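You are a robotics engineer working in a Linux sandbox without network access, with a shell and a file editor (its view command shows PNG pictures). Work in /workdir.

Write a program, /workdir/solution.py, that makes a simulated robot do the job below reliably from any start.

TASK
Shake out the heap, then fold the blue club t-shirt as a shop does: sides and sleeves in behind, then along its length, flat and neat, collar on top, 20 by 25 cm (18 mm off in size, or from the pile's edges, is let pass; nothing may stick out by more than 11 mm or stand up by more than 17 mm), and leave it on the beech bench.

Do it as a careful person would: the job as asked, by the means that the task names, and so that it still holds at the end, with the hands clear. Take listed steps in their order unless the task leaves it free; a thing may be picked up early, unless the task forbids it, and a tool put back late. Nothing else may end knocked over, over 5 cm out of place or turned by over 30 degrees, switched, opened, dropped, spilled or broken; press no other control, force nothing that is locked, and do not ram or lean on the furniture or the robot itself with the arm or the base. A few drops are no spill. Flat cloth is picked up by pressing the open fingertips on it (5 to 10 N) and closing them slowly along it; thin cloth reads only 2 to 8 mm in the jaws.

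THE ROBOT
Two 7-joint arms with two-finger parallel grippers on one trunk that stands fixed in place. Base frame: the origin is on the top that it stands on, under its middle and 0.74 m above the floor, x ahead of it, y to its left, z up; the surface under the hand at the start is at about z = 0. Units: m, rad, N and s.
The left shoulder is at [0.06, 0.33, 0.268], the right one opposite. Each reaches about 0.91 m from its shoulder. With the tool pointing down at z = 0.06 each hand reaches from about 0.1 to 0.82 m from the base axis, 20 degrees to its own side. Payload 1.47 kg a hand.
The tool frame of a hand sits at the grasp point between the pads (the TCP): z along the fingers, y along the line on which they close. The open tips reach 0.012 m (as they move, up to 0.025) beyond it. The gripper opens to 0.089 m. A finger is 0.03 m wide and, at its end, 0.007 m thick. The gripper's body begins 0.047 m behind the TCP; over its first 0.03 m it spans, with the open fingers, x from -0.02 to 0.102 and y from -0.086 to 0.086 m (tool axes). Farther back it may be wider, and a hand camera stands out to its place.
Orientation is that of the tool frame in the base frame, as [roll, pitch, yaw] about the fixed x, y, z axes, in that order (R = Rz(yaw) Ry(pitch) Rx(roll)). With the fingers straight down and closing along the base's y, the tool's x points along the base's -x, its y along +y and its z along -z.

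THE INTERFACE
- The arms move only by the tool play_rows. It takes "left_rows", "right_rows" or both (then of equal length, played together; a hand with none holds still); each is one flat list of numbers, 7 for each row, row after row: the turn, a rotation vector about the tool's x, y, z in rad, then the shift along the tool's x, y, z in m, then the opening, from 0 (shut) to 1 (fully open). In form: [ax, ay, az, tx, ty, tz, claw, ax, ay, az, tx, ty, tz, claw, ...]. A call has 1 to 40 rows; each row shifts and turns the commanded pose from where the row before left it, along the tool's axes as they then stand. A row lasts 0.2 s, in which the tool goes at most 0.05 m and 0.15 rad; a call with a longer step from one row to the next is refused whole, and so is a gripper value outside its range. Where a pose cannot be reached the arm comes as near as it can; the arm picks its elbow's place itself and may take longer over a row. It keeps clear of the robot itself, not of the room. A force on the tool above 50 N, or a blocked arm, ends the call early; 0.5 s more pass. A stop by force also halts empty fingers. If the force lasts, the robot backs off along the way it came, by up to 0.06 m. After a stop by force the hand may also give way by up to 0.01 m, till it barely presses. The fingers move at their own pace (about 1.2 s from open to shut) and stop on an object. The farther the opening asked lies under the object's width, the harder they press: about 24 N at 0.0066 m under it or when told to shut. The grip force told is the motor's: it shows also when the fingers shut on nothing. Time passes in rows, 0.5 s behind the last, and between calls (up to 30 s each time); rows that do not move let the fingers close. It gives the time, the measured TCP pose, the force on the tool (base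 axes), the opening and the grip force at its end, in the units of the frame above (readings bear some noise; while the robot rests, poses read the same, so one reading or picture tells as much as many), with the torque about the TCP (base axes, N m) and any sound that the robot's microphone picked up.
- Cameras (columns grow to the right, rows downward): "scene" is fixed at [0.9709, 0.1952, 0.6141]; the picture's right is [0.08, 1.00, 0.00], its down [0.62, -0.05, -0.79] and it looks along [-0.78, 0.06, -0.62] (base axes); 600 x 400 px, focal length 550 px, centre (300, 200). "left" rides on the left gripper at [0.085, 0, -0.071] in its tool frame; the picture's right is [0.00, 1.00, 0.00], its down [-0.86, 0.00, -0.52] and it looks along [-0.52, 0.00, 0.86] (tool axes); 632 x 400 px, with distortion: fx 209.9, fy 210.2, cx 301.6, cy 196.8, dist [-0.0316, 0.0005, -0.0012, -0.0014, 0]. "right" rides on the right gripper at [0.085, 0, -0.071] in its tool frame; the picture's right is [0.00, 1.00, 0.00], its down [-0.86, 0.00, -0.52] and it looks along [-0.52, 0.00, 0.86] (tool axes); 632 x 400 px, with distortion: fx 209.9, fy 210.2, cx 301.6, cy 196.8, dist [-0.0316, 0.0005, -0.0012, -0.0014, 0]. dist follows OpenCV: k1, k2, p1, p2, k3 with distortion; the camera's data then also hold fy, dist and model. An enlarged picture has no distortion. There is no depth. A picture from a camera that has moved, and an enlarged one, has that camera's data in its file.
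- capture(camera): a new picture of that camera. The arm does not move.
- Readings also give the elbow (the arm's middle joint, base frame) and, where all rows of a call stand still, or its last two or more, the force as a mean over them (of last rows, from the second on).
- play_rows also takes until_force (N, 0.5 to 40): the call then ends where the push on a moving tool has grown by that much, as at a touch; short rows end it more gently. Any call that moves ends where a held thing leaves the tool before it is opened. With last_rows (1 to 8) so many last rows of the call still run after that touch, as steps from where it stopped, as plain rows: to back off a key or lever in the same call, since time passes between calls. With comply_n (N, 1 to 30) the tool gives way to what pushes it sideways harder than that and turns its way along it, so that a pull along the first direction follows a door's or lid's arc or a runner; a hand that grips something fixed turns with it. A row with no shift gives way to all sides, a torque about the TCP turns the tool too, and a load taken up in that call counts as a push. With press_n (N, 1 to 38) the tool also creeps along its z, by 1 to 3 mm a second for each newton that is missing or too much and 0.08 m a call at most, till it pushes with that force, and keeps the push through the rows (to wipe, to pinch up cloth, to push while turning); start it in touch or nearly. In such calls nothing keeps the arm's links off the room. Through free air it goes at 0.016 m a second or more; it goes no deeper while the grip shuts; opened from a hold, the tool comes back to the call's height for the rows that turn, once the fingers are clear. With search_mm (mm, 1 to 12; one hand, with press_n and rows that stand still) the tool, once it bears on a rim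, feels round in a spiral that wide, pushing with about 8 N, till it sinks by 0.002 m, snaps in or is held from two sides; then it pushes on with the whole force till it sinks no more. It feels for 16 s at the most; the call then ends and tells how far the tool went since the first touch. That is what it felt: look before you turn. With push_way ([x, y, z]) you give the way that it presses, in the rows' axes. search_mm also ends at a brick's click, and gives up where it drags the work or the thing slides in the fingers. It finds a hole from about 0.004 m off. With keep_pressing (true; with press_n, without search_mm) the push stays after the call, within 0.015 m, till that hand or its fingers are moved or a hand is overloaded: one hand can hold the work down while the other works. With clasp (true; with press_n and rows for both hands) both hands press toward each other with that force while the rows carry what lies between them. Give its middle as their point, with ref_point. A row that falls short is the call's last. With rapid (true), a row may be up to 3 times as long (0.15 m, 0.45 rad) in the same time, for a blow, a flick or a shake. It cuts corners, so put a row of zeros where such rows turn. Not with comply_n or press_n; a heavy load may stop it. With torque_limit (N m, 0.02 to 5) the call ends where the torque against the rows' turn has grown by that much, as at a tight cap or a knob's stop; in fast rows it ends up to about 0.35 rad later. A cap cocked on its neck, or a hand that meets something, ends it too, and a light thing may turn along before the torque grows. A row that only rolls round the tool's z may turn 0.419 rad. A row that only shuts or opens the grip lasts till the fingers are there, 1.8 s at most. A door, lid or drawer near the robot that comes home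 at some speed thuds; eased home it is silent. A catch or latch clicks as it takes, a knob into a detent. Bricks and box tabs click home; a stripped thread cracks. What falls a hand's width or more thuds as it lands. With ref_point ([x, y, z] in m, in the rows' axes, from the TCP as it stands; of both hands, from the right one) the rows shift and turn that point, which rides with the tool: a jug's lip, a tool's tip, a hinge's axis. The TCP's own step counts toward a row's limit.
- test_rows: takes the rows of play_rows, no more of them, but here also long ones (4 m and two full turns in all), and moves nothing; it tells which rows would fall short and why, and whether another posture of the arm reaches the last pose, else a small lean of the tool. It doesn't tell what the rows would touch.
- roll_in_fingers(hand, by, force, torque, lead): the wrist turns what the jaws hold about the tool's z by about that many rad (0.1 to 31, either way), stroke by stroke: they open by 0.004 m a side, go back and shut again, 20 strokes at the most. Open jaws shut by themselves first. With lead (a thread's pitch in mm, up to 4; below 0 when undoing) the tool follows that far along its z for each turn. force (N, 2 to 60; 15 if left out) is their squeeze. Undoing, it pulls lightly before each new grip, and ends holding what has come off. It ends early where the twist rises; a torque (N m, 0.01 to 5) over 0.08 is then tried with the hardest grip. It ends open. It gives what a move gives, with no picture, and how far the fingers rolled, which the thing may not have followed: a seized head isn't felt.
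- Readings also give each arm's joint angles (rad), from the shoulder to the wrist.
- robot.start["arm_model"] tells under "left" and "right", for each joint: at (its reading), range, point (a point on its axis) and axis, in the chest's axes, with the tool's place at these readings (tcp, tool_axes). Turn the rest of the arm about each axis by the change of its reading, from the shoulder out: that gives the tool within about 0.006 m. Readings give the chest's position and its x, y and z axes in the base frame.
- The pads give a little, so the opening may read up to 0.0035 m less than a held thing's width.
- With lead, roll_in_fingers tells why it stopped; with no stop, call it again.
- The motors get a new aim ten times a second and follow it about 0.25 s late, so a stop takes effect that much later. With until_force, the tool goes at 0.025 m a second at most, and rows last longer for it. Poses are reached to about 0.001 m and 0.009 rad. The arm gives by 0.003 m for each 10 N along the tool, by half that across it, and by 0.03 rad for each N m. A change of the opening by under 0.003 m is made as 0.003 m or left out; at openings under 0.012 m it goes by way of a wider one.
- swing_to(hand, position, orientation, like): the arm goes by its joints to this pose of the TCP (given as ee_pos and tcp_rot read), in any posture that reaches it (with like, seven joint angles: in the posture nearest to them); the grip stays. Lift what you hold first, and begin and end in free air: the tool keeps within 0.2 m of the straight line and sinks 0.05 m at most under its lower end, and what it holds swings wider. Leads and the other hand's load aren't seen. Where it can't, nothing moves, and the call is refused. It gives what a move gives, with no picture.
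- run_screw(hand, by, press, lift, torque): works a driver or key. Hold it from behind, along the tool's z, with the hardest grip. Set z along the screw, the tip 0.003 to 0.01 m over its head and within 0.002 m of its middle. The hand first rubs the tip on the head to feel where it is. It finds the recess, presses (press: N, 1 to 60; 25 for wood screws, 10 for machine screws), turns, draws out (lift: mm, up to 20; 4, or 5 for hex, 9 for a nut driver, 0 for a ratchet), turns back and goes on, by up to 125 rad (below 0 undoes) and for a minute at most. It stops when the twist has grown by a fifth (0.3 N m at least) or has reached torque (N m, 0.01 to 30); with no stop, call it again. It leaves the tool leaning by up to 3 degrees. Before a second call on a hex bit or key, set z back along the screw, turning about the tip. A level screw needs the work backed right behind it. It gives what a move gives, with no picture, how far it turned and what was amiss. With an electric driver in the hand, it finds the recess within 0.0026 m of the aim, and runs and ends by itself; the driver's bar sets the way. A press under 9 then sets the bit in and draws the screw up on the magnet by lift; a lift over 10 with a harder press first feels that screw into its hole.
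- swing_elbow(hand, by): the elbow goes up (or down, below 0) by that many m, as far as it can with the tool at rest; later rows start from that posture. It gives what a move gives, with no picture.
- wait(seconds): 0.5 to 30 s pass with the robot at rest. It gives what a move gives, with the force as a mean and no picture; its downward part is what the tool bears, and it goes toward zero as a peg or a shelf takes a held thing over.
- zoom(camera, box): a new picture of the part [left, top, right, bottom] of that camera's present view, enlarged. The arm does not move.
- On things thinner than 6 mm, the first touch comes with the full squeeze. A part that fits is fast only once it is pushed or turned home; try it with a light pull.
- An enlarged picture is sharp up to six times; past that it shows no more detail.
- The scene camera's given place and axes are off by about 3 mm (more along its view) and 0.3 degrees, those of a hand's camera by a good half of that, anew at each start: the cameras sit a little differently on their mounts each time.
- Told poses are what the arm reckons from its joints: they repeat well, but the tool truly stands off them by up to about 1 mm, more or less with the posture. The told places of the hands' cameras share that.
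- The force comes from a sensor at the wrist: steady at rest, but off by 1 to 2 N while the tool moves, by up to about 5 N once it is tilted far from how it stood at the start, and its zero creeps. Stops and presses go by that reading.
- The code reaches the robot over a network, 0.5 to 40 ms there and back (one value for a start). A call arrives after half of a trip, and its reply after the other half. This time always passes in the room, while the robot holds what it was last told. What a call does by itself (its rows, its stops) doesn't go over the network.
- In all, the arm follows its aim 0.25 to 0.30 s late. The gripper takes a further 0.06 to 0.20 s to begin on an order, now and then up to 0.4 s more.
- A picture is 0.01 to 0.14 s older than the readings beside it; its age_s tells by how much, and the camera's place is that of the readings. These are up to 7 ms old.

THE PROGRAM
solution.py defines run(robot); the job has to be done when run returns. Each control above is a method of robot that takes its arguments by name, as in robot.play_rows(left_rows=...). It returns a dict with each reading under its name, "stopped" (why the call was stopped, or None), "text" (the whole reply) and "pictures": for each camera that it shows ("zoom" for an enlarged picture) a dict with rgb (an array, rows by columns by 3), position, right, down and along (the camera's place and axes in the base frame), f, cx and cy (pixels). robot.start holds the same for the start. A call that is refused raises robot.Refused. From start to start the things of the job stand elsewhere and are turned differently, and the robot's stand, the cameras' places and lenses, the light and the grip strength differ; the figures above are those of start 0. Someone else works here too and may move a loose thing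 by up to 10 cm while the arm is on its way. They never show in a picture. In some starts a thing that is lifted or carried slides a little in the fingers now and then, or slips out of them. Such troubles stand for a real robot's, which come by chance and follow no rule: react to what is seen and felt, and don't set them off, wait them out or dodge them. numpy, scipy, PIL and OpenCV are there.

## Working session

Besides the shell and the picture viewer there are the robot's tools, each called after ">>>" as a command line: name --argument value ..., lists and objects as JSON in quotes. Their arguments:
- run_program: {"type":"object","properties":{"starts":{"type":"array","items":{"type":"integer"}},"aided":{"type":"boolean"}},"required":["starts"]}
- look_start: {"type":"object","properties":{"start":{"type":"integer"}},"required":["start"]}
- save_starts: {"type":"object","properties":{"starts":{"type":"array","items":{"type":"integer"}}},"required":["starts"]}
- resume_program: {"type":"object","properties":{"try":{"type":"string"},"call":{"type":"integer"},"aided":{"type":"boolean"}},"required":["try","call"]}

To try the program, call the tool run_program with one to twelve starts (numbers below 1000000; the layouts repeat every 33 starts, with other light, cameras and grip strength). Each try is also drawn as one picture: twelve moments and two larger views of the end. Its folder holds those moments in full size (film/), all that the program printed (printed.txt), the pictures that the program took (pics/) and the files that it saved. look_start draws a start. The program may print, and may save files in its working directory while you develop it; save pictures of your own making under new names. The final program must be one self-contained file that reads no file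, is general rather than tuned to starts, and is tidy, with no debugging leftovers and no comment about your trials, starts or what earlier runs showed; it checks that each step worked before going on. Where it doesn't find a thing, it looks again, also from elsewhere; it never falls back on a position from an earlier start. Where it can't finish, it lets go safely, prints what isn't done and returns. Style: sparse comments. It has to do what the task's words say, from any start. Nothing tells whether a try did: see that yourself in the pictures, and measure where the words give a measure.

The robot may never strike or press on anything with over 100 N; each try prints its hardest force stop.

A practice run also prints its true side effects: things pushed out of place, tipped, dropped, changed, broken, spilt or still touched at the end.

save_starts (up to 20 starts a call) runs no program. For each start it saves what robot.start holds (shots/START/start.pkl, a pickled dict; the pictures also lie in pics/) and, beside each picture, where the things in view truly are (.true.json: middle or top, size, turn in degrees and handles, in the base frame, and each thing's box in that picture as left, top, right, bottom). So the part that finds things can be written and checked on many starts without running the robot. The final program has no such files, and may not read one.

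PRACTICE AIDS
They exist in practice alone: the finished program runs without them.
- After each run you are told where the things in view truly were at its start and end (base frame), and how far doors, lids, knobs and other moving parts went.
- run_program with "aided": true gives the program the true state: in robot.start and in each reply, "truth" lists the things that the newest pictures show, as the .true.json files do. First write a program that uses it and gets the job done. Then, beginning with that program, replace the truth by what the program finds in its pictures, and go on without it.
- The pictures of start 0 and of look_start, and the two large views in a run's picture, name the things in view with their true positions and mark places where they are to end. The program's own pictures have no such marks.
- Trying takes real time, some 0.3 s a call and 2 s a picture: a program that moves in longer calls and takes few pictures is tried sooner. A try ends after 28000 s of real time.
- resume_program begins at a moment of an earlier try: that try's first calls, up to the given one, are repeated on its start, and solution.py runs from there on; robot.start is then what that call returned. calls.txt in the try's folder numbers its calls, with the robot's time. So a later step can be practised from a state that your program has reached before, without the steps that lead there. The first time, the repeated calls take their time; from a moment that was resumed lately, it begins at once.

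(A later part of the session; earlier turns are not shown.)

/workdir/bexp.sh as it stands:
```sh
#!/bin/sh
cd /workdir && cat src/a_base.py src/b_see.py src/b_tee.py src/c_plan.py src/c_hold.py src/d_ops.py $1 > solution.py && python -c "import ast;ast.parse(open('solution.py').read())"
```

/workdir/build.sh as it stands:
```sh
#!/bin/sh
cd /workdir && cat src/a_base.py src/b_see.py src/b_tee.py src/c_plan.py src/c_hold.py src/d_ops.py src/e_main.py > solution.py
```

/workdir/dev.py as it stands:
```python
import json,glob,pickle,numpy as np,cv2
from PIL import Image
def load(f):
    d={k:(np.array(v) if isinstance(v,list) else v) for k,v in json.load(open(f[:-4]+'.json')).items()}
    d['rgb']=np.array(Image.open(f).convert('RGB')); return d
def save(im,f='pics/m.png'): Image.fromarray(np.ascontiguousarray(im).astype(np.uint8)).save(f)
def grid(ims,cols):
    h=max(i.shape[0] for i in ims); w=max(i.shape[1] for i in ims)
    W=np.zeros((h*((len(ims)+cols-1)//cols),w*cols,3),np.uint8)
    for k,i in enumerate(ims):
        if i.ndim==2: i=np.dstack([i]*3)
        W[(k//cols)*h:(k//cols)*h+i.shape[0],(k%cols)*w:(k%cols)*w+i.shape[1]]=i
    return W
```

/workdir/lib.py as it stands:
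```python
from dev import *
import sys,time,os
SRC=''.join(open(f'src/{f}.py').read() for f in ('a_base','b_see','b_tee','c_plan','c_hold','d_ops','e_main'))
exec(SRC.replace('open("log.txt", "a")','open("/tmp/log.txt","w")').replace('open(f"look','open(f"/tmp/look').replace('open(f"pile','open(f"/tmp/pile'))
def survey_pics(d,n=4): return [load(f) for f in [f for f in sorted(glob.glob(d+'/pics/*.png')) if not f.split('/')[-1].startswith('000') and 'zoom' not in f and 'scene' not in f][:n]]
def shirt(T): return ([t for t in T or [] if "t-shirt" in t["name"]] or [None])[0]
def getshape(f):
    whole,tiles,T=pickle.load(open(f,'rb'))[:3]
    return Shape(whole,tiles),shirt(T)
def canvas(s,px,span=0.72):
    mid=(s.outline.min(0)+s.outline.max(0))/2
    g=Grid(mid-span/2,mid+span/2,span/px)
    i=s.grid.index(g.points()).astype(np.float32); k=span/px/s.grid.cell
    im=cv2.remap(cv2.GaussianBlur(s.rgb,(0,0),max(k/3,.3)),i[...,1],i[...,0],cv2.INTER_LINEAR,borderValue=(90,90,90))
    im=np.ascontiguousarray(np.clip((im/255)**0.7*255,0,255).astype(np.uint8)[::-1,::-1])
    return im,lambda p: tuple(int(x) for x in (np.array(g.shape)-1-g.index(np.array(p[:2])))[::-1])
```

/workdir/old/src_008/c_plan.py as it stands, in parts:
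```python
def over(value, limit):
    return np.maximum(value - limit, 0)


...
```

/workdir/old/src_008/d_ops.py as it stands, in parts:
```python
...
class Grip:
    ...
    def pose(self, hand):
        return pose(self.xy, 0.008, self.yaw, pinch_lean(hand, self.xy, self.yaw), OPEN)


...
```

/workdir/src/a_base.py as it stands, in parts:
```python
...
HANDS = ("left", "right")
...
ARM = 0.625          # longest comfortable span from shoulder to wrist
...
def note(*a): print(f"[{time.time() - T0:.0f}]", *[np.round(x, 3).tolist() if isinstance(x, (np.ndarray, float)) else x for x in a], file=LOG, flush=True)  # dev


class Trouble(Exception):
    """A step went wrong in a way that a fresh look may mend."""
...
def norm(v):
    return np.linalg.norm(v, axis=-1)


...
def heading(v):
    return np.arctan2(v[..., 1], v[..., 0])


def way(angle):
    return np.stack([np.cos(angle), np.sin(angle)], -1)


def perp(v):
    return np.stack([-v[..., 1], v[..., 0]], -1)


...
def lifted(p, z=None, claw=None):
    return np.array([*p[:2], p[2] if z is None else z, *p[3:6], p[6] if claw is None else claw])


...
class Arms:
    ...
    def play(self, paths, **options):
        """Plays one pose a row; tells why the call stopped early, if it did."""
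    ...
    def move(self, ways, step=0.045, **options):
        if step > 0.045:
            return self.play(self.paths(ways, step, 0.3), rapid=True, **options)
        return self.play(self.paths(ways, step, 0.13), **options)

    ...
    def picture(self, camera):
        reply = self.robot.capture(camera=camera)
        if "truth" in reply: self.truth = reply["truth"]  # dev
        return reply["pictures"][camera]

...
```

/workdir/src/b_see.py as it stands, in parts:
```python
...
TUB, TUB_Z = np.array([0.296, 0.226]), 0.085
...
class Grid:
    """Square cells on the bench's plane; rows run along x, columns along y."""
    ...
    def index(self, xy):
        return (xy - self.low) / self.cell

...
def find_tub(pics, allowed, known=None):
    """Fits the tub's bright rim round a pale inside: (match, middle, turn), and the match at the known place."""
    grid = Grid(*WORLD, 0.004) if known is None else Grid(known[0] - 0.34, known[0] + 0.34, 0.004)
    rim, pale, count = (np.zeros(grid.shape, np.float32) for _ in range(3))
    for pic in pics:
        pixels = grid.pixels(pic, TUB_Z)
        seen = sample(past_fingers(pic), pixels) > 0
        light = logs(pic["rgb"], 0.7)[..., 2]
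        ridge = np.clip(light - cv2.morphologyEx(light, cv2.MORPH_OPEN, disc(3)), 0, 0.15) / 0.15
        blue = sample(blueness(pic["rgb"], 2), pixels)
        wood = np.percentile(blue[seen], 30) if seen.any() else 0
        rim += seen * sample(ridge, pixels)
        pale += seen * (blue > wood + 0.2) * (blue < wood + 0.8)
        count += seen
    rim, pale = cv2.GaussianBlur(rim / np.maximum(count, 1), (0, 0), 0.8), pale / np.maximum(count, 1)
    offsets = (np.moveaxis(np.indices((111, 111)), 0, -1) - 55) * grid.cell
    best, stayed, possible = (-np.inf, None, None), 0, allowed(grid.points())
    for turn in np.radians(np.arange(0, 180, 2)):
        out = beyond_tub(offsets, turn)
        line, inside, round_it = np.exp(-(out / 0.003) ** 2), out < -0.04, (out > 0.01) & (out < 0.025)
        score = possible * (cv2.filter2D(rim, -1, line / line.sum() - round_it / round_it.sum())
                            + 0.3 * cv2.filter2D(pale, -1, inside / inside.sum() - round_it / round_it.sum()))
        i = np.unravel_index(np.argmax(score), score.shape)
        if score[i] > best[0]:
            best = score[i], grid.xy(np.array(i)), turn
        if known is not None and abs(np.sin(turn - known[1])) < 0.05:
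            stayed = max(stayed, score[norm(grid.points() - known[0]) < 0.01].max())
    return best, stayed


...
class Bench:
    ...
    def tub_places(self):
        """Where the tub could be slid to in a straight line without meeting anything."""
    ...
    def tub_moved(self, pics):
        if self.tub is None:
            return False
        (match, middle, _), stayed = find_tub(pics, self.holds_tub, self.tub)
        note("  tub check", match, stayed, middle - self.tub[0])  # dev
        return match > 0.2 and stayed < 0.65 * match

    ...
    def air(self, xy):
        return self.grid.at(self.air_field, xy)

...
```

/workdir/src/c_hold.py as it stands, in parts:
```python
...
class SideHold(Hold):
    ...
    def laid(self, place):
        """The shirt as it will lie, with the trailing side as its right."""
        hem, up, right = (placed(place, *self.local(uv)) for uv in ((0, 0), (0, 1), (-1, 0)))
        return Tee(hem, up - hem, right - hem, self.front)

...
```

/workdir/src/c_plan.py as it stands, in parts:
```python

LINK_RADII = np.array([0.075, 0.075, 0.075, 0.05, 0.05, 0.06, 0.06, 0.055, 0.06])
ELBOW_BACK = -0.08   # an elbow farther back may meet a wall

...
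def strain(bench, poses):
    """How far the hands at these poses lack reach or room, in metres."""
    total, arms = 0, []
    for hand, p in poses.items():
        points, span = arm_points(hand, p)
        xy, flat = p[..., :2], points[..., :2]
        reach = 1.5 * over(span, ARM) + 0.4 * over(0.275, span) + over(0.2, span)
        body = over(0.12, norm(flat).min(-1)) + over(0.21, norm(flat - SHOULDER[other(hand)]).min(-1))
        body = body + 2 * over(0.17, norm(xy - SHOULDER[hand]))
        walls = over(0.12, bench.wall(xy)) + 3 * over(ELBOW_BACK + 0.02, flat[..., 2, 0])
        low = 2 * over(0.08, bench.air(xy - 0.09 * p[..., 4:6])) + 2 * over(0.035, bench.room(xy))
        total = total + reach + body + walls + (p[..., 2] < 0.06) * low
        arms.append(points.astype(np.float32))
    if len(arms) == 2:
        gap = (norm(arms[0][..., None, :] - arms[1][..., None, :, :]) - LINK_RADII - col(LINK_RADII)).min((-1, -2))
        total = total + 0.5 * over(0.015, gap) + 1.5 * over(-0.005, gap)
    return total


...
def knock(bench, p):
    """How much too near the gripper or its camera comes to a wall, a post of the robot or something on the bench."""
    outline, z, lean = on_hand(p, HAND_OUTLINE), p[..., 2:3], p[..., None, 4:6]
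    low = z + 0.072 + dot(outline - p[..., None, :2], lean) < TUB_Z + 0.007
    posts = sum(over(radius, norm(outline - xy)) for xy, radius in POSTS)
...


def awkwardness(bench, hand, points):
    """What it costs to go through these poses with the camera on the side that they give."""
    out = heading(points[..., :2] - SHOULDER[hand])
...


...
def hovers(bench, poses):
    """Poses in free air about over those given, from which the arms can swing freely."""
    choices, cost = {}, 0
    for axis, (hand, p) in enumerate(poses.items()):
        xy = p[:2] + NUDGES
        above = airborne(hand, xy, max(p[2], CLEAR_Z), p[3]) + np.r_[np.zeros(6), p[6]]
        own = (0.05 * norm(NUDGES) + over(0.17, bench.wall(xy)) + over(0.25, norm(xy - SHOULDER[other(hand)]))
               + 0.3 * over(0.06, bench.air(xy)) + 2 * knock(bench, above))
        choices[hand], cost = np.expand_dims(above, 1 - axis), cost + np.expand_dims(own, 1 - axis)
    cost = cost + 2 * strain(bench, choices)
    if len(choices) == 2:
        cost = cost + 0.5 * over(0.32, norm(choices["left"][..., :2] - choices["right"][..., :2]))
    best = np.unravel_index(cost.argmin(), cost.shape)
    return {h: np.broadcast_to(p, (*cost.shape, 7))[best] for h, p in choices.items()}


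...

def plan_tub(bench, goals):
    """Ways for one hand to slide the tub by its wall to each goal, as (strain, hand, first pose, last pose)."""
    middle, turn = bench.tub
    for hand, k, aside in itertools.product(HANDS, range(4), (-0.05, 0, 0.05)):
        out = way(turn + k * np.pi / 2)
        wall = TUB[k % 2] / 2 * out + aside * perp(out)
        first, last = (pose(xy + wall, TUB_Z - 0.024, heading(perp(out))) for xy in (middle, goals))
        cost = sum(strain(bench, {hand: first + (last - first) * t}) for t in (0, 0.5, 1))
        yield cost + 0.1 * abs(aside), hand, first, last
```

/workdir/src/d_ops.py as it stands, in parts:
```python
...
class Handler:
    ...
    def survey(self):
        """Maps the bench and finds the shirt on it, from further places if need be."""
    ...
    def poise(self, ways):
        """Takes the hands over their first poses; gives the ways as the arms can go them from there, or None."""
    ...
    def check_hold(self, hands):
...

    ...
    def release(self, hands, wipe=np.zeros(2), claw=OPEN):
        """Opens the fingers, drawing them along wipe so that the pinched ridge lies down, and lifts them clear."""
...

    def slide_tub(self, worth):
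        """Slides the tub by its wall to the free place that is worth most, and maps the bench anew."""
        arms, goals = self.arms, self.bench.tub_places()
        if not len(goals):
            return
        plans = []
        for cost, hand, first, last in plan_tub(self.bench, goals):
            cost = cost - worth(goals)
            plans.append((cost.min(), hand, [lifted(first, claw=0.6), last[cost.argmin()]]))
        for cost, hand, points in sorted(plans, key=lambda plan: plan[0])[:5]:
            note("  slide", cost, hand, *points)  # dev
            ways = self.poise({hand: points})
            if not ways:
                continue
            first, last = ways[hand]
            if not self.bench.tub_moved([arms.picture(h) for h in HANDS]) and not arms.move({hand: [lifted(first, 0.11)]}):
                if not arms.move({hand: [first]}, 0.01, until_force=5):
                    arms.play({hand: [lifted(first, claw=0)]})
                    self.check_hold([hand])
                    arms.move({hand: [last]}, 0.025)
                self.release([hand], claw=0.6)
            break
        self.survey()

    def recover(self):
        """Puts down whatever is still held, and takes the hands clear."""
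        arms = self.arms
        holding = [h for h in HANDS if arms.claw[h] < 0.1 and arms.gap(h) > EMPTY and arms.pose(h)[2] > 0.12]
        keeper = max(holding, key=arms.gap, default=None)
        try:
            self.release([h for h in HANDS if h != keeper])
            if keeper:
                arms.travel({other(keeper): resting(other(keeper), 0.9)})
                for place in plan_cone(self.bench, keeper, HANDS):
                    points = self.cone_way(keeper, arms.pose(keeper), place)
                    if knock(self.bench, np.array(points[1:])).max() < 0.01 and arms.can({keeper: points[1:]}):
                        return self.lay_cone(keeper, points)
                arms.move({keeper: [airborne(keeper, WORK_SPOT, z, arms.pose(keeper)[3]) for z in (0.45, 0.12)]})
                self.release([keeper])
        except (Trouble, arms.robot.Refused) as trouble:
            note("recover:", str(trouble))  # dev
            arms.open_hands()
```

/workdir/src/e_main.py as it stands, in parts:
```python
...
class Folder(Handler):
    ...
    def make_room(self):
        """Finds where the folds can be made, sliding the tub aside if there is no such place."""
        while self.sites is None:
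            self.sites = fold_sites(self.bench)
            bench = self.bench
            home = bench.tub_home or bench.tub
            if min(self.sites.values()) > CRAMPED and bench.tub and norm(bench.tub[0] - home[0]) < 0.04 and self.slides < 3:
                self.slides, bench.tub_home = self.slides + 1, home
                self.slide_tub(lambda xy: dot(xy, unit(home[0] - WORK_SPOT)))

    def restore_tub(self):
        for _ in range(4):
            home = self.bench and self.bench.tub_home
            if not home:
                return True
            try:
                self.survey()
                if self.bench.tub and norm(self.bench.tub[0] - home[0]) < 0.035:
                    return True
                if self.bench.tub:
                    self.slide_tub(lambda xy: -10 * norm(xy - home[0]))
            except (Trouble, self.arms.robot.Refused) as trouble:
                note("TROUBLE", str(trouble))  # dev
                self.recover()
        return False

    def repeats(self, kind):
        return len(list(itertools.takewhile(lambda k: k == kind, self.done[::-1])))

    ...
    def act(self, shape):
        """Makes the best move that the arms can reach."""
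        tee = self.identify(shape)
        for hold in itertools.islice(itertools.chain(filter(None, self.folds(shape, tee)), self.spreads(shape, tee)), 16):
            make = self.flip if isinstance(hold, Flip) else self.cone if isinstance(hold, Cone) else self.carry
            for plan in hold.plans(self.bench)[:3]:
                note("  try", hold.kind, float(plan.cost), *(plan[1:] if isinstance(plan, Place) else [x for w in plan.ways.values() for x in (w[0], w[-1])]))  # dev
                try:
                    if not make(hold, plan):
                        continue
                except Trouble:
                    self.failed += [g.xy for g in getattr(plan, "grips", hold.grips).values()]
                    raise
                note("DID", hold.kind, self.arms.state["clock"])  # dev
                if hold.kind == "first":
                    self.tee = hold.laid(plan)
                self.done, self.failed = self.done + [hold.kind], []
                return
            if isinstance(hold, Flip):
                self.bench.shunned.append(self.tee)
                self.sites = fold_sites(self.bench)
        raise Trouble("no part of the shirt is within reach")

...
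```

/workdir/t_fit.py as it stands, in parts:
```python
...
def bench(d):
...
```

```bash
cd /workdir && for s in 3 26 10 9; do echo "== $s"; grep -E "refused|test:|PROBE" runs/024_start$s/log.txt | cut -c1-330; done; grep -n "" t_ref.py | head -40
```

```text
== 3
[209]    swing refused left [-0.045, -0.139, 0.391, 0.524, -0.0, -0.0, 0.0] it found no way there; nothing moved
[211]    swing refused left [-0.045, -0.139, 0.391, 0.524, -0.0, -0.0, 0.0] it found no way there; nothing moved
[220]    swing refused right [0.171, -0.512, 0.391, 0.524, -0.232, 0.382, 0.0] it found no way there; nothing moved
[221]    swing refused right [0.171, -0.512, 0.391, 0.524, -0.232, 0.382, 0.0] it found no way there; nothing moved
[236]    swing refused left [0.124, -0.064, 0.16, -2.618, 0.0, -0.0, 0.337] it found no way there; nothing moved
[236]    swing refused right [0.42, 0.08, 0.16, 0.524, 0.0, 0.0, 0.337] it found no way there; nothing moved
[256] PROBE ('left', -1) 0.299 [0.445, -0.105] [-0.866, -0.5] 4 False [[(0.1, True)], [(0.11, True), (0.14, True)]]
[269]    test: left hand would fall short: row 2 (row 2: the arm would meet the other arm; short by 0.097 m and 0.0 rad; another posture of the arm reaches the last pose)
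[285]    swing refused left [0.149, -0.01, 0.16, -2.513, 0.0, -0.0, 0.337] it found no way there; nothing moved
[285]    swing refused right [0.392, 0.104, 0.16, 0.628, 0.0, 0.0, 0.337] it found no way there; nothing moved
[302] PROBE ('left', -1) 0.326 [0.445, -0.06] [-0.809, -0.588] 2 False [[(0.08, True)], [(0.08, True), (0.14, True)]]
[331]    test: left hand would fall short: row 9 (row 9: the arm is stretched; short by 0.018 m and 0.0 rad; no clear posture reaches the last pose from here; it does with the tool turned by [-0.471, -0.209, 0.0] rad about the base axes)
[331]    swing refused left [0.347, 0.084, 0.16, 0.419, 0.0, -0.0, 0.337] it found no way there; nothing moved
[331]    swing refused right [0.134, -0.15, 0.16, 3.56, -0.198, -0.481, 0.337] it found no way there; nothing moved
[349]    test: left hand would fall short: row 10 (row 10: the arm is stretched; short by 0.029 m and 0.105 rad; no clear posture reaches the last pose from here; it does with the tool turned by [-0.175, -0.489, 0.07] rad about the base axes)
[349] PROBE ('left', 1) 0.334 [0.22, -0.255] [0.914, 0.407] 2 True [[(0.1, True)], [(0.27, False), (0.28, False)]]
[365] PROBE ('left', 1) 0.347 [0.22, -0.285] [0.866, 0.5] 2 True [[(0.05, True)], [(0.31, False), (0.47, False)]]
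== 26
[216]    swing refused left [-0.045, -0.139, 0.391, 0.524, -0.0, -0.0, 0.0] it found no way there; nothing moved
[219]    swing refused left [-0.045, -0.139, 0.391, 0.524, -0.0, -0.0, 0.0] it found no way there; nothing moved
[228]    swing refused right [0.171, -0.512, 0.391, 0.524, -0.232, 0.382, 0.0] it found no way there; nothing moved
[228]    swing refused right [0.171, -0.512, 0.391, 0.524, -0.232, 0.382, 0.0] it found no way there; nothing moved
[244]    swing refused left [0.124, -0.064, 0.16, -2.618, 0.0, -0.0, 0.337] it found no way there; nothing moved
[244]    swing refused right [0.42, 0.08, 0.16, 0.524, 0.0, 0.0, 0.337] it found no way there; nothing moved
[263] PROBE ('left', -1) 0.299 [0.445, -0.105] [-0.866, -0.5] 4 False [[(0.1, True)], [(0.11, True), (0.14, True)]]
[290]    swing refused left [0.149, -0.01, 0.16, -2.513, 0.0, -0.0, 0.337] it found no way there; nothing moved
[290]    swing refused right [0.392, 0.104, 0.16, 0.628, 0.0, 0.0, 0.337] it found no way there; nothing moved
[312] PROBE ('left', -1) 0.328 [0.445, -0.06] [-0.809, -0.588] 2 True [[(0.08, True)], [(0.08, True), (0.14, True)]]
[341]    test: left hand would fall short: row 10 (row 10: the arm is stretched; short by 0.018 m and 0.0 rad; no clear posture reaches the last pose from here; it does with the tool turned by [-0.471, -0.209, 0.0] rad about the base axes)
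[341]    swing refused left [0.347, 0.084, 0.16, 0.419, 0.0, -0.0, 0.337] it found no way there; nothing moved
[341]    swing refused right [0.134, -0.15, 0.16, 3.56, -0.198, -0.481, 0.337] it found no way there; nothing moved
[360]    test: left hand would fall short: row 10 (row 10: the arm is stretched; short by 0.029 m and 0.105 rad; no clear posture reaches the last pose from here; it does with the tool turned by [-0.175, -0.489, 0.07] rad about the base axes)
[360] PROBE ('left', 1) 0.33 [0.22, -0.255] [0.914, 0.407] 2 True [[(0.1, True)], [(0.27, False), (0.28, False)]]
[379]    swing refused left [0.655, -0.287, 0.16, -0.733, 0.557, -0.578, 0.337] it found no way there; nothing moved
[380]    swing refused right [0.483, 0.085, 0.16, 2.409, 0.0, 0.0, 0.337] it found no way there; nothing moved
[390]    swing refused right [0.483, 0.085, 0.16, 2.409, 0.0, 0.0, 0.337] it found no way there; nothing moved
[390]    swing refused right [0.483, 0.085, 0.16, 2.409, 0.0, 0.0, 0.337] it found no way there; nothing moved
[390]    swing refused right [0.483, 0.085, 0.16, -0.733, 0.0, 0.0, 0.337] it found no way there; nothing moved
[390]    swing refused right [0.483, 0.085, 0.16, -0.733, 0.0, 0.0, 0.337] it found no way there; nothing moved
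[397]    swing refused right [0.483, 0.085, 0.16, -0.733, 0.0, 0.0, 0.337] it found no way there; nothing moved
[397]    swing refused right [0.483, 0.085, 0.16, -0.733, 0.0, 0.0, 0.337] it found no way there; nothing moved
[408]    swing refused left [0.131, -0.059, 0.16, -2.304, 0.0, -0.0, 0.337] it found no way there; nothing moved
[408]    swing refused right [0.292, 0.014, 0.16, 0.838, 0.0, 0.0, 0.337] it found no way there; nothing moved
[427]    test: left hand would fall short: row 5, 9 (row 5: the arm would meet the other arm; short by 0.088 m and 0.0 rad; no clear posture reaches the last pose from here; it does with the tool turned by [-0.349, -0.384, 0.0] rad about the base axes)
[433]    test: left hand would fall short: row 5, 9 (row 5: the arm would meet the other arm; short by 0.09 m and 0.0 rad; no clear posture reaches the last pose from here; it does with the tool turned by [-0.349, -0.384, 0.0] rad about the base axes)
[433] PROBE ('left', 1) 0.36 [0.25, -0.255] [0.669, 0.743] 4 True [[(0.07, True), (0.43, False)], [(0.21, True), (0.43, False)]]
== 10
[195]    swing refused left [-0.046, -0.103, 0.391, -2.723, -0.0, -0.0, 0.0] it found no way there; nothing moved
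[221]    swing refused left [0.44, 0.077, 0.16, 0.419, 0.0, -0.0, 0.337] it found no way there; nothing moved
[221]    swing refused right [0.127, -0.057, 0.16, 3.56, -0.052, -0.211, 0.337] it found no way there; nothing moved
[236] PROBE ('left', -1) 0.334 [0.445, -0.12] [-0.914, -0.407] 4 True [[(0.1, True)], [(0.11, True), (0.14, True)]]
[251]    test: left hand would fall short: row 2 (row 2: the arm would meet the other arm; short by 0.097 m and 0.0 rad; another posture of the arm reaches the last pose)
[267]    swing refused left [0.149, -0.01, 0.16, -2.513, 0.0, -0.0, 0.337] it found no way there; nothing moved
[267]    swing refused right [0.392, 0.104, 0.16, 0.628, 0.0, 0.0, 0.337] it found no way there; nothing moved
[285] PROBE ('left', -1) 0.343 [0.445, -0.06] [-0.809, -0.588] 2 False [[(0.08, True)], [(0.08, True), (0.14, True)]]
[312]    test: left hand would fall short: row 10 (row 10: the arm is stretched; short by 0.017 m and 0.0 rad; no clear posture reaches the last pose from here; it does with the tool turned by [-0.471, -0.209, 0.0] rad about the base axes)
[313]    swing refused left [0.347, 0.084, 0.16, 0.419, 0.0, -0.0, 0.337] it found no way there; nothing moved
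[313]    swing refused right [0.134, -0.15, 0.16, 3.56, -0.198, -0.481, 0.337] it found no way there; nothing moved
[335]    test: left hand would fall short: row 10 (row 10: the arm is stretched; short by 0.031 m and 0.105 rad; no clear posture reaches the last pose from here; it does with the tool turned by [-0.175, -0.489, 0.07] rad about the base axes)
[335] PROBE ('left', 1) 0.408 [0.22, -0.255] [0.914, 0.407] 2 True [[(0.1, True)], [(0.27, False), (0.28, False)]]
[358]    swing refused left [0.138, -0.074, 0.16, -2.618, 0.0, -0.0, 0.337] it found no way there; nothing moved
[358]    swing refused right [0.363, 0.048, 0.16, 0.524, 0.0, 0.0, 0.337] it found no way there; nothing moved
[377] PROBE ('left', 1) 0.409 [0.235, -0.225] [0.866, 0.5] 4 True [[(0.16, True)], [(0.17, True), (0.17, True)]]
== 9
[293]    test: right hand would fall short: row 10 (row 10: the arm is stretched; short by 0.041 m and 0.0 rad; no clear posture reaches the last pose from here; it does with the tool turned by [0.489, 0.0, 0.209] rad about the base axes)
[293] PROBE ('right', -1) 0.193 [0.64, 0.225] [-1.0, 0.0] 4 True [[(0.0, True)], [(0.2, False)]]
[317]    test: right hand would fall short: row 10 (row 10: the arm is stretched; short by 0.043 m and 0.0 rad; no clear posture reaches the last pose from here; it does with the tool turned by [0.489, 0.0, 0.209] rad about the base axes)
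[317] PROBE ('right', -1) 0.205 [0.61, 0.24] [-1.0, 0.0] 4 True [[(0.01, True)], [(0.19, False)]]
[327]    swing refused left [0.251, 0.308, 0.16, -0.314, -0.527, 0.059, 0.337] it found no way there; nothing moved
[333]    test: right hand would fall short: row 1, 2, 3 (row 1: the arm is stretched; short by 0.063 m and 0.349 rad; another posture of the arm reaches the last pose)
[339]    test: right hand would fall short: row 1, 2, 3 (row 1: the arm is stretched; short by 0.063 m and 0.349 rad; another posture of the arm reaches the last pose)
[348] PROBE ('right', 1) 0.223 [0.385, -0.0] [0.309, 0.951] 0 False [[(0.02, True), (0.35, False)], [(0.07, True)]]
[352]    swing refused right [0.726, 0.383, 0.391, 1.257, 0.819, 0.877, 0.0] it found no way there; nothing moved
[352]    swing refused right [0.726, 0.383, 0.391, 1.257, 0.819, 0.877, 0.0] it found no way there; nothing moved
[362]    swing refused right [0.726, 0.383, 0.391, 1.257, 0.819, 0.877, 0.0] it found no way there; nothing moved
[362]    swing refused right [0.726, 0.383, 0.391, 1.257, 0.819, 0.877, 0.0] it found no way there; nothing moved
[372]    swing refused left [0.251, 0.338, 0.16, -0.314, -0.534, -0.024, 0.337] it found no way there; nothing moved
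[379]    test: right hand would fall short: row 1, 2, 3, 4 (row 1: the arm is stretched; short by 0.014 m and 0.105 rad; another posture of the arm reaches the last pose)
[385]    test: right hand would fall short: row 1, 2, 3, 4 (row 1: the arm is stretched; short by 0.013 m and 0.087 rad; another posture of the arm reaches the last pose)
[391]    swing refused right [0.602, -0.124, 0.16, -1.885, 0.0, 0.0, 0.337] it found no way there; nothing moved
[397] PROBE ('right', 1) 0.249 [0.385, 0.03] [0.309, 0.951] 4 False [[(0.02, True), (0.45, False)], [(0.06, True)]]
1:from lib import *
2:import re,ast
3:rx=re.compile(r' ([lr]) (\[[^\]]*\]) [-\d.e]+ (\[[^\]]*\]) (\[[^\]]*\])')
4:def data():
5:    out=[]
6:    for f in sorted(glob.glob('runs/01[45]_start*/log.txt')+glob.glob('runs/02[4-9]_start*/log.txt')+glob.glob('runs/03*_start*/log.txt')):
7:        cur={}
8:        for l in open(f):
9:            m=re.search(r'swing [\d.]+ ([lr]) (\[[^\]]*\])',l)
10:            if m:
11:                h='left' if m.group(1)=='l' else 'right'; p=np.array(ast.literal_eval(m.group(2)))
12:                if other(h) in cur: out.append((h,p,cur[other(h)],True,f[5:16]))
13:                cur[h]=p; continue
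14:            m=re.search(r'swing refused (\w+) (\[[^\]]*\])',l)
15:            if m:
16:                h=m.group(1); p=np.array(ast.literal_eval(m.group(2)))
17:                if other(h) in cur: out.append((h,p,cur[other(h)],False,f[5:16]))
18:                continue
19:            if '   play' in l:
20:                for a,b,c,d in rx.findall(l):
21:                    h='left' if a=='l' else 'right'
22:                    if h in cur and norm(cur[h][:3]-ast.literal_eval(b))>0.02: cur.pop(h)
23:    seen={}
24:    for r in out: seen.setdefault((r[0],tuple(r[1][:6].round(2)),tuple(r[2][:3].round(2))),[]).append(r)
25:    return [max(v,key=lambda r:r[3]) for v in seen.values()]
26:def pts(hand,p):
27:    P,own=arm_points(hand,p)
28:    sh=np.r_[SHOULDER[hand],SHOULDER_Z]
29:    e=P[0]; w=P[3]
30:    seg=[(sh,e),(e,w),(w,P[4]),(P[4],P[6])]
31:    return np.array([a+(b-a)*t for a,b in seg for t in np.linspace(0,1,6)]),['%s%d'%(n,k) for n in ('up','fore','wr','hand') for k in range(6)],own
32:if __name__=='__main__':
33:  rows=[]
34:  for h,p,q,ok,f in data():
35:    A,n,own=pts(h,p); B,_,_=pts(other(h),q)
36:    D=norm(A[:,None]-B); a,b=np.unravel_index(D.argmin(),D.shape)
37:    pole=norm(A[:,:2]); ob=norm(A[:,:2]-SHOULDER[other(h)]); 
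38:    rows.append((ok,D.min(),n[a],n[b],pole.min(),n[pole.argmin()],ob.min(),norm(A[11]-A[0]),norm(p[:2]-SHOULDER[h]),wrap(p[3]-heading(p[:2]-SHOULDER[h])),f,h[0],p[:3].round(2),p[4:6].round(1)))
39:  for r in sorted(rows,key=lambda r:r[1]):
40:    if not r[0] or r[1]<.17: print('%s d %.3f %s-%s pole %.2f %s ob %.2f span %.2f r %.2f tw %.1f'%r[:10],*r[10:])
```

View /workdir/runs/024_start3/film.png

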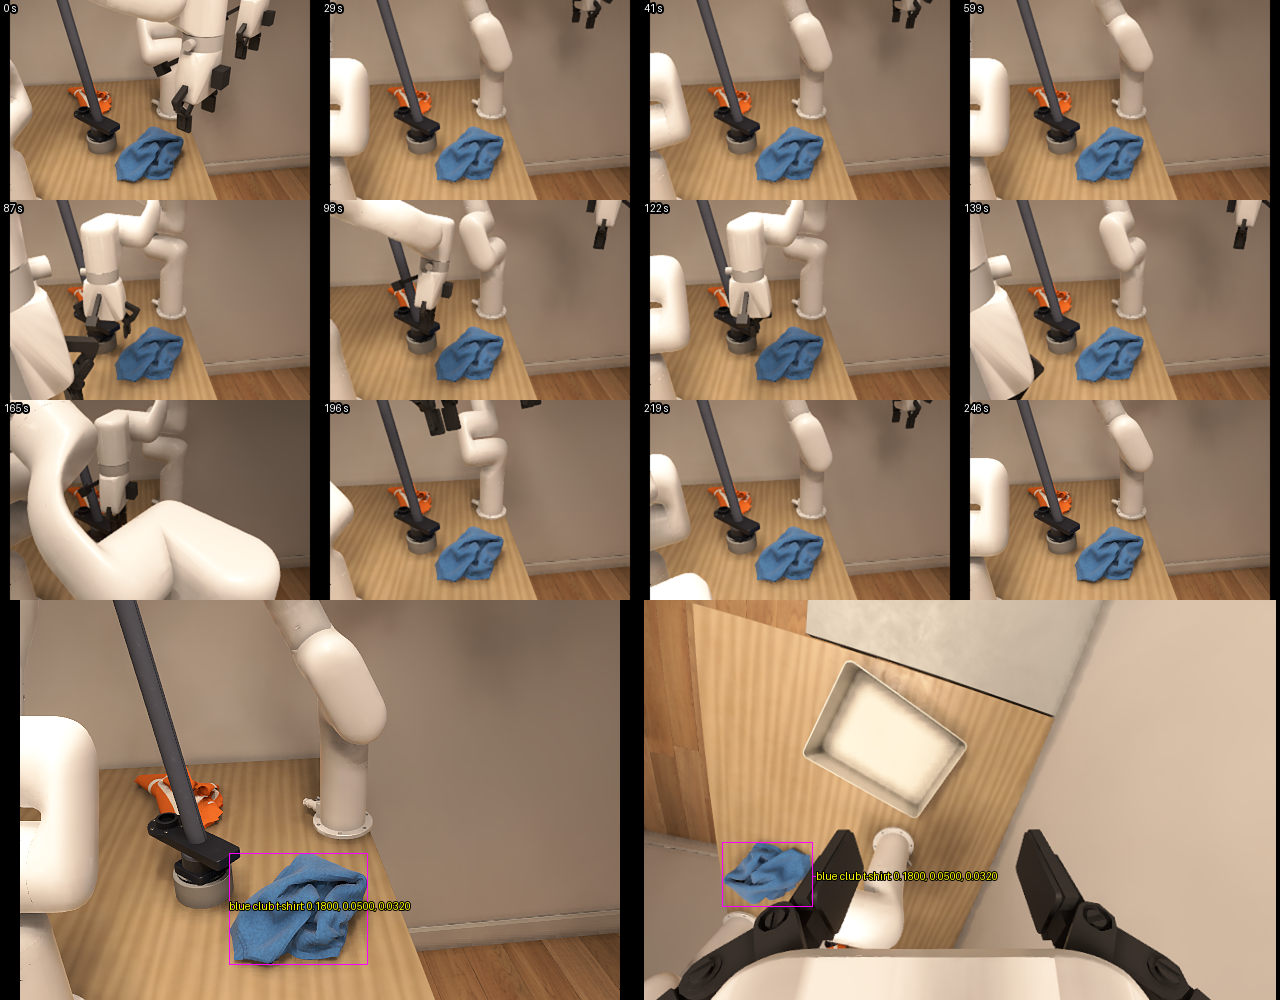

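```bash
cd /workdir && python - <<'EOF'
from lib import *
p=load('runs/024_start3/pics/000_scene.png') if os.path.exists('runs/024_start3/pics/000_scene.png') else pickle.load(open('shots/3/start.pkl','rb'))['pictures']['scene']
print(p['position'],p['f'])
for u,v in ((200-20,880-600),(192-20,835-600),(160-20,720-600),(127-20,600-600)):
    d=p['along']+(u-p['cx'])/p['f']*p['right']+(v-p['cy'])/p['f']*p['down']
    print((p['position']-d*p['position'][1]/d[1]).round(3))
EOF
```

```text
[ 0.6291 -0.4822  0.6033] 549.5
[-0.014  0.     0.014]
[-0.02   0.     0.105]
[-0.062  0.     0.3  ]
[-0.098 -0.     0.473]
```

```bash
cd /workdir && python - <<'EOF'
p='src/c_plan.py'; s=open(p).read()
s=s.replace("LINK_RADII = np.array([0.075, 0.075, 0.075,","LINK_RADII = np.array([0.085, 0.085, 0.085,")
s=s.replace('''ELBOW_BACK = -0.08 ''','''MAST = np.array([-0.21, 0])   # how the robot's mast leans, for each metre of height
ELBOW_BACK = -0.08 ''')
s=s.replace("reach = 1.5 * over(span, ARM) + 0.4","reach = 1.5 * over(span, ARM) + 6 * over(span, ARM + 0.02) + 0.4")
s=s.replace("body = over(0.12, norm(flat).min(-1)) + over","body = over(0.12, norm(flat - points[..., 2:] * MAST).min(-1)) + over")
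s=s.replace('''               + 0.3 * over(0.06, bench.air(xy)) + 2 * knock(bench, above))''','''               + 2 * knock(bench, above))''')
a=s.index('def plan_tub(')
s=s[:a]+'''def plan_tub(bench, goals):
    """Ways for one hand to slide the tub by its wall to each goal, as (strain, hand, first pose, last poses)."""
    middle, turn = bench.tub
    for hand, k, aside, s in itertools.product(HANDS, range(4), (-0.05, 0, 0.05), (1, -1)):
        out = way(turn + k * np.pi / 2)
        wall = TUB[k % 2] / 2 * out + aside * perp(out)
        first, last = (pose(xy + wall, TUB_Z - 0.024, heading(s * perp(out))) for xy in (middle, goals))
        points = np.array([first + (last - first) * t for t in (0, 0.5, 1)])
        cost = strain(bench, {hand: points}).sum(0) + 10 * awkwardness(bench, hand, points)
        yield cost + 0.1 * abs(aside), hand, first, last
'''
open(p,'w').write(s)

p='src/b_see.py'; s=open(p).read()
s=s.replace('''        (match, middle, _), stayed = find_tub(pics, self.holds_tub, self.tub)
''','''        (match, middle, _), stayed = find_tub(pics, lambda xy: norm(xy - self.tub[0]) < 0.13, self.tub)
''')
s=s.replace("Grid(known[0] - 0.34, known[0] + 0.34, 0.004)","Grid(known[0] - 0.35, known[0] + 0.35, 0.004)")
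open(p,'w').write(s)

p='src/d_ops.py'; s=open(p).read()
a=s.index('    def slide_tub(self'); b=s.index('    def recover(self):')
s=s[:a]+'''    def drag_tub(self, hand, first, last):
        arms = self.arms
        arms.move({hand: [lifted(first, 0.11)]})
        if arms.move({hand: [first]}, 0.01, until_force=5):
            raise Trouble("the tub's wall is not between the fingers")
        arms.play({hand: [lifted(first, claw=0)]})
        self.check_hold([hand])
        self.bench.tub_home = self.bench.tub_home or self.bench.tub
        arms.move({hand: [last]}, 0.025)
        self.release([hand], claw=0.6)

    def slide_tub(self, worth):
        """Slides the tub by its wall to the free place that is worth most, and maps the bench anew."""
        goals, plans = self.bench.tub_places(), []
        for cost, hand, first, last in plan_tub(self.bench, goals) if len(goals) else ():
            cost = cost - worth(goals)
            plans.append((cost.min(), hand, [lifted(first, claw=0.6), last[cost.argmin()]]))
        try:
            for cost, hand, points in sorted(plans, key=lambda plan: plan[0])[:8]:
                note("  slide", cost, hand, *points)  # dev
                ways = self.poise({hand: points})
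                if ways and abs(ways[hand][1][3] - ways[hand][0][3]) < 0.05:
                    if not self.bench.tub_moved([self.arms.picture(h) for h in HANDS]):
                        self.drag_tub(hand, *ways[hand])
                    break
        except (Trouble, self.arms.robot.Refused) as trouble:
            note("TROUBLE", str(trouble))  # dev
            self.recover()
        self.survey()

'''+s[b:]
open(p,'w').write(s)

p='src/e_main.py'; s=open(p).read()
s=s.replace('''                self.slides, bench.tub_home = self.slides + 1, home
''','''                self.slides += 1
''')
a=s.index('    def restore_tub(self):'); b=s.index('    def repeats(self')
s=s[:a]+'''    def restore_tub(self):
        """Slides the tub back if it was moved; tells whether it is in its place."""
        home = self.bench and self.bench.tub_home
        if not home:
            return True
        self.survey()
        for _ in range(4):
            if self.bench.tub is None:
                self.survey()
            elif norm(self.bench.tub[0] - home[0]) > 0.025:
                self.slide_tub(lambda xy: -10 * norm(xy - home[0]))
        return bool(self.bench.tub) and norm(self.bench.tub[0] - home[0]) < 0.045

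'''+s[b:]
s=s.replace('''            for plan in hold.plans(self.bench)[:3]:
''','''            plans = hold.plans(self.bench)[:3]
            for plan in plans:
''')
s=s.replace('''            if isinstance(hold, Flip):
                self.bench.shunned.append(self.tee)
''','''            if isinstance(hold, (Flip, FirstSide)):
                self.bench.shunned.append(self.tee if isinstance(hold, Flip) else hold.laid(plans[0]))
''')
open(p,'w').write(s)
EOF
rm -f /tmp/bench6_024*; time timeout 560 python t_terms.py 024_start10:8 024_start2:8 024_start26:8 024_start3:8 024_start19:8| cut -c1-220
```

```text
024_start10:8 tub [ 0.16 -0.66] [ 0.33 -0.43]
  ('left', -1) 0.144
     p l[-0.04, -0.16, 0.39] trunk=0.110 osh=0.016 | r[0.25, -0.49, 0.39]  gap -0.006
     p l[0.09, -0.05, 0.24] trunk=0.032 | r[0.38, -0.37, 0.24]  gap 0.144
     p l[0.26, 0.1, 0.04]  | r[0.54, -0.22, 0.04]  gap 0.236
     p l[0.29, 0.13, 0.01] near=0.005 | r[0.57, -0.19, 0.01]  gap 0.246
     second l[0.08, -0.16, 0.01] trunk=0.061 osh=0.020 knock=0.046 | r[0.38, -0.36, 0.01]  gap 0.100
     second l[0.32, 0.06, 0.02]  | r[0.49, -0.26, 0.01]  gap 0.227
     half l[0.15, 0.02, 0.01] trunk=0.008 | r[0.27, 0.12, 0.01]  gap 0.035
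     half l[0.16, 0.01, 0.23] trunk=0.045 | r[0.28, 0.11, 0.23]  gap 0.009
     half l[0.39, -0.25, 0.02]  | r[0.51, -0.14, 0.02]  gap 0.015
  ('left', 1) 0.305
     p l[0.32, -0.5, 0.39] osh=0.011 | r[-0.05, -0.29, 0.39] sh=0.101 gap 0.016
     p l[0.41, -0.35, 0.24]  | r[0.04, -0.14, 0.24] trunk=0.101 knock=0.030 gap 0.047
     p l[0.52, -0.16, 0.04]  | r[0.15, 0.06, 0.04]  gap 0.006
     p l[0.54, -0.12, 0.01]  | r[0.17, 0.09, 0.01]  gap -0.010
     second l[0.05, -0.13, 0.01] trunk=0.065 osh=0.007 air=0.011 | r[0.3, -0.38, 0.01]  gap 0.085
     second l[0.12, -0.0, 0.01] knock=0.011 | r[0.47, -0.1, 0.02]  gap 0.075
     half l[0.54, -0.14, 0.01]  | r[0.46, -0.28, 0.01]  gap 0.036
     half l[0.53, -0.13, 0.23]  | r[0.45, -0.27, 0.23]  gap 0.036
     half l[0.23, 0.04, 0.02] near=0.022 | r[0.15, -0.09, 0.02]  gap 0.032
024_start2:8 tub [ 0.15 -0.63] [ 0.22 -0.51]
  ('left', -1) 0.119
     p l[-0.04, -0.14, 0.39] trunk=0.086 | r[0.17, -0.51, 0.39]  gap 0.009
     p l[0.11, -0.05, 0.24] trunk=0.019 | r[0.32, -0.42, 0.24]  gap 0.137
     p l[0.3, 0.06, 0.04]  | r[0.52, -0.31, 0.04]  gap 0.278
     p l[0.34, 0.08, 0.01]  | r[0.55, -0.29, 0.01]  gap 0.284
     second l[0.08, -0.16, 0.01] trunk=0.056 osh=0.018 knock=0.040 | r[0.33, -0.41, 0.01]  gap 0.114
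     second l[0.36, 0.01, 0.02]  | r[0.46, -0.34, 0.01]  gap 0.228
     half l[0.18, 0.0, 0.01]  | r[0.32, 0.08, 0.01]  gap 0.012
     half l[0.19, -0.01, 0.23] trunk=0.031 | r[0.33, 0.07, 0.23]  gap 0.025
     half l[0.37, -0.31, 0.02] far=0.014 | r[0.5, -0.23, 0.02]  gap 0.016
  ('left', 1) 0.27
     p l[0.4, 0.17, 0.39]  | r[0.69, -0.15, 0.39]  gap 0.273
     p l[0.27, 0.05, 0.24]  | r[0.56, -0.27, 0.24]  gap 0.248
     p l[0.11, -0.1, 0.04] trunk=0.020 | r[0.39, -0.42, 0.04]  gap 0.100
     p l[0.08, -0.12, 0.01] trunk=0.045 osh=0.004 | r[0.36, -0.45, 0.01] near=0.005 gap 0.083
     second l[0.38, 0.05, 0.01] room=0.006 | r[0.55, -0.27, 0.01]  gap 0.223
     second l[0.14, -0.17, 0.02] trunk=0.045 osh=0.015 | r[0.44, -0.37, 0.01]  gap 0.122
     half l[0.2, -0.0, 0.01]  | r[0.08, -0.11, 0.01] near=0.015 gap 0.032
     half l[0.21, -0.02, 0.23]  | r[0.09, -0.12, 0.23]  gap 0.036
     half l[0.44, -0.27, 0.02]  | r[0.32, -0.38, 0.02]  gap 0.032
024_start26:8 tub [ 0.18 -0.67] [ 0.39 -0.43]
  ('left', -1) 0.119
     p l[-0.04, -0.14, 0.39] trunk=0.086 | r[0.17, -0.51, 0.39]  gap 0.009
     p l[0.11, -0.05, 0.24] trunk=0.019 | r[0.32, -0.42, 0.24]  gap 0.137
     p l[0.3, 0.06, 0.04]  | r[0.52, -0.31, 0.04]  gap 0.278
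     p l[0.34, 0.08, 0.01]  | r[0.55, -0.29, 0.01]  gap 0.284
     second l[0.08, -0.16, 0.01] trunk=0.056 osh=0.018 knock=0.040 | r[0.33, -0.41, 0.01]  gap 0.114
     second l[0.36, 0.01, 0.02]  | r[0.46, -0.34, 0.01]  gap 0.228
     half l[0.18, 0.0, 0.01]  | r[0.32, 0.08, 0.01]  gap 0.012
     half l[0.19, -0.01, 0.23] trunk=0.031 | r[0.33, 0.07, 0.23]  gap 0.025
     half l[0.37, -0.31, 0.02] far=0.014 | r[0.5, -0.23, 0.02]  gap 0.016
  ('left', 1) 0.304
     p l[0.32, -0.5, 0.39] osh=0.011 | r[-0.05, -0.29, 0.39] sh=0.101 gap 0.016
     p l[0.41, -0.35, 0.24]  | r[0.04, -0.14, 0.24] trunk=0.101 knock=0.030 gap 0.047
     p l[0.52, -0.16, 0.04]  | r[0.15, 0.06, 0.04]  gap 0.006
     p l[0.54, -0.12, 0.01]  | r[0.17, 0.09, 0.01]  gap -0.010
     second l[0.05, -0.13, 0.01] trunk=0.065 osh=0.007 air=0.011 | r[0.3, -0.38, 0.01]  gap 0.085
     second l[0.12, -0.0, 0.01] knock=0.011 | r[0.47, -0.1, 0.02]  gap 0.075
     half l[0.54, -0.14, 0.01]  | r[0.46, -0.28, 0.01]  gap 0.036
     half l[0.53, -0.13, 0.23]  | r[0.45, -0.27, 0.23]  gap 0.036
     half l[0.23, 0.04, 0.02] near=0.022 | r[0.15, -0.09, 0.02]  gap 0.032
024_start3:8 tub [ 0.16 -0.65] [ 0.32 -0.49]
  ('left', -1) 0.119
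     p l[-0.04, -0.14, 0.39] trunk=0.086 | r[0.17, -0.51, 0.39]  gap 0.009
     p l[0.11, -0.05, 0.24] trunk=0.019 | r[0.32, -0.42, 0.24]  gap 0.137
     p l[0.3, 0.06, 0.04]  | r[0.52, -0.31, 0.04]  gap 0.278
     p l[0.34, 0.08, 0.01]  | r[0.55, -0.29, 0.01]  gap 0.284
     second l[0.08, -0.16, 0.01] trunk=0.056 osh=0.018 knock=0.040 | r[0.33, -0.41, 0.01]  gap 0.114
     second l[0.36, 0.01, 0.02]  | r[0.46, -0.34, 0.01]  gap 0.228
     half l[0.18, 0.0, 0.01]  | r[0.32, 0.08, 0.01]  gap 0.012
     half l[0.19, -0.01, 0.23] trunk=0.031 | r[0.33, 0.07, 0.23]  gap 0.025
     half l[0.37, -0.31, 0.02] far=0.014 | r[0.5, -0.23, 0.02]  gap 0.016
  ('left', 1) 0.301
     p l[0.4, 0.17, 0.39]  | r[0.69, -0.15, 0.39]  gap 0.273
     p l[0.27, 0.05, 0.24]  | r[0.56, -0.27, 0.24]  gap 0.248
     p l[0.11, -0.1, 0.04] trunk=0.020 | r[0.39, -0.42, 0.04]  gap 0.100
     p l[0.08, -0.12, 0.01] trunk=0.045 osh=0.004 | r[0.36, -0.45, 0.01] near=0.005 gap 0.083
     second l[0.38, 0.05, 0.01] room=0.013 | r[0.55, -0.27, 0.01]  gap 0.223
     second l[0.14, -0.17, 0.02] trunk=0.045 osh=0.015 | r[0.44, -0.37, 0.01]  gap 0.122
     half l[0.2, -0.0, 0.01]  | r[0.08, -0.11, 0.01] near=0.015 gap 0.032
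     half l[0.21, -0.02, 0.23]  | r[0.09, -0.12, 0.23]  gap 0.036
     half l[0.44, -0.27, 0.02]  | r[0.32, -0.38, 0.02]  gap 0.032
024_start19:8 tub [ 0.18 -0.67] [ 0.36 -0.46]
  ('left', -1) 0.138
     p l[-0.05, -0.16, 0.39] trunk=0.102 osh=0.006 | r[0.2, -0.51, 0.39]  gap -0.004
     p l[0.09, -0.06, 0.24] trunk=0.035 | r[0.34, -0.41, 0.24]  gap 0.130
     p l[0.27, 0.08, 0.04]  | r[0.52, -0.27, 0.04]  gap 0.264
     p l[0.3, 0.1, 0.01] near=0.004 | r[0.56, -0.25, 0.01]  gap 0.276
     second l[0.07, -0.16, 0.01] trunk=0.067 osh=0.027 knock=0.045 | r[0.35, -0.39, 0.01]  gap 0.097
     second l[0.34, 0.03, 0.02]  | r[0.47, -0.31, 0.01]  gap 0.226
     half l[0.16, 0.0, 0.01] trunk=0.007 | r[0.29, 0.1, 0.01]  gap 0.009
     half l[0.17, -0.01, 0.23] trunk=0.046 | r[0.3, 0.08, 0.23]  gap 0.021
     half l[0.37, -0.29, 0.02]  | r[0.5, -0.2, 0.02]  gap 0.011
  ('left', 1) 0.304
     p l[0.32, -0.5, 0.39] osh=0.011 | r[-0.05, -0.29, 0.39] sh=0.101 gap 0.016
     p l[0.41, -0.35, 0.24]  | r[0.04, -0.14, 0.24] trunk=0.101 knock=0.030 gap 0.047
     p l[0.52, -0.16, 0.04]  | r[0.15, 0.06, 0.04]  gap 0.006
     p l[0.54, -0.12, 0.01]  | r[0.17, 0.09, 0.01]  gap -0.010
     second l[0.05, -0.13, 0.01] trunk=0.065 osh=0.007 air=0.011 | r[0.3, -0.38, 0.01]  gap 0.085
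     second l[0.12, -0.0, 0.01] knock=0.011 | r[0.47, -0.1, 0.02]  gap 0.075
     half l[0.54, -0.14, 0.01]  | r[0.46, -0.28, 0.01]  gap 0.036
     half l[0.53, -0.13, 0.23]  | r[0.45, -0.27, 0.23]  gap 0.036
     half l[0.23, 0.04, 0.02] near=0.022 | r[0.15, -0.09, 0.02]  gap 0.032
real	1m8.449s
user	1m3.274s
sys	0m4.651s
```

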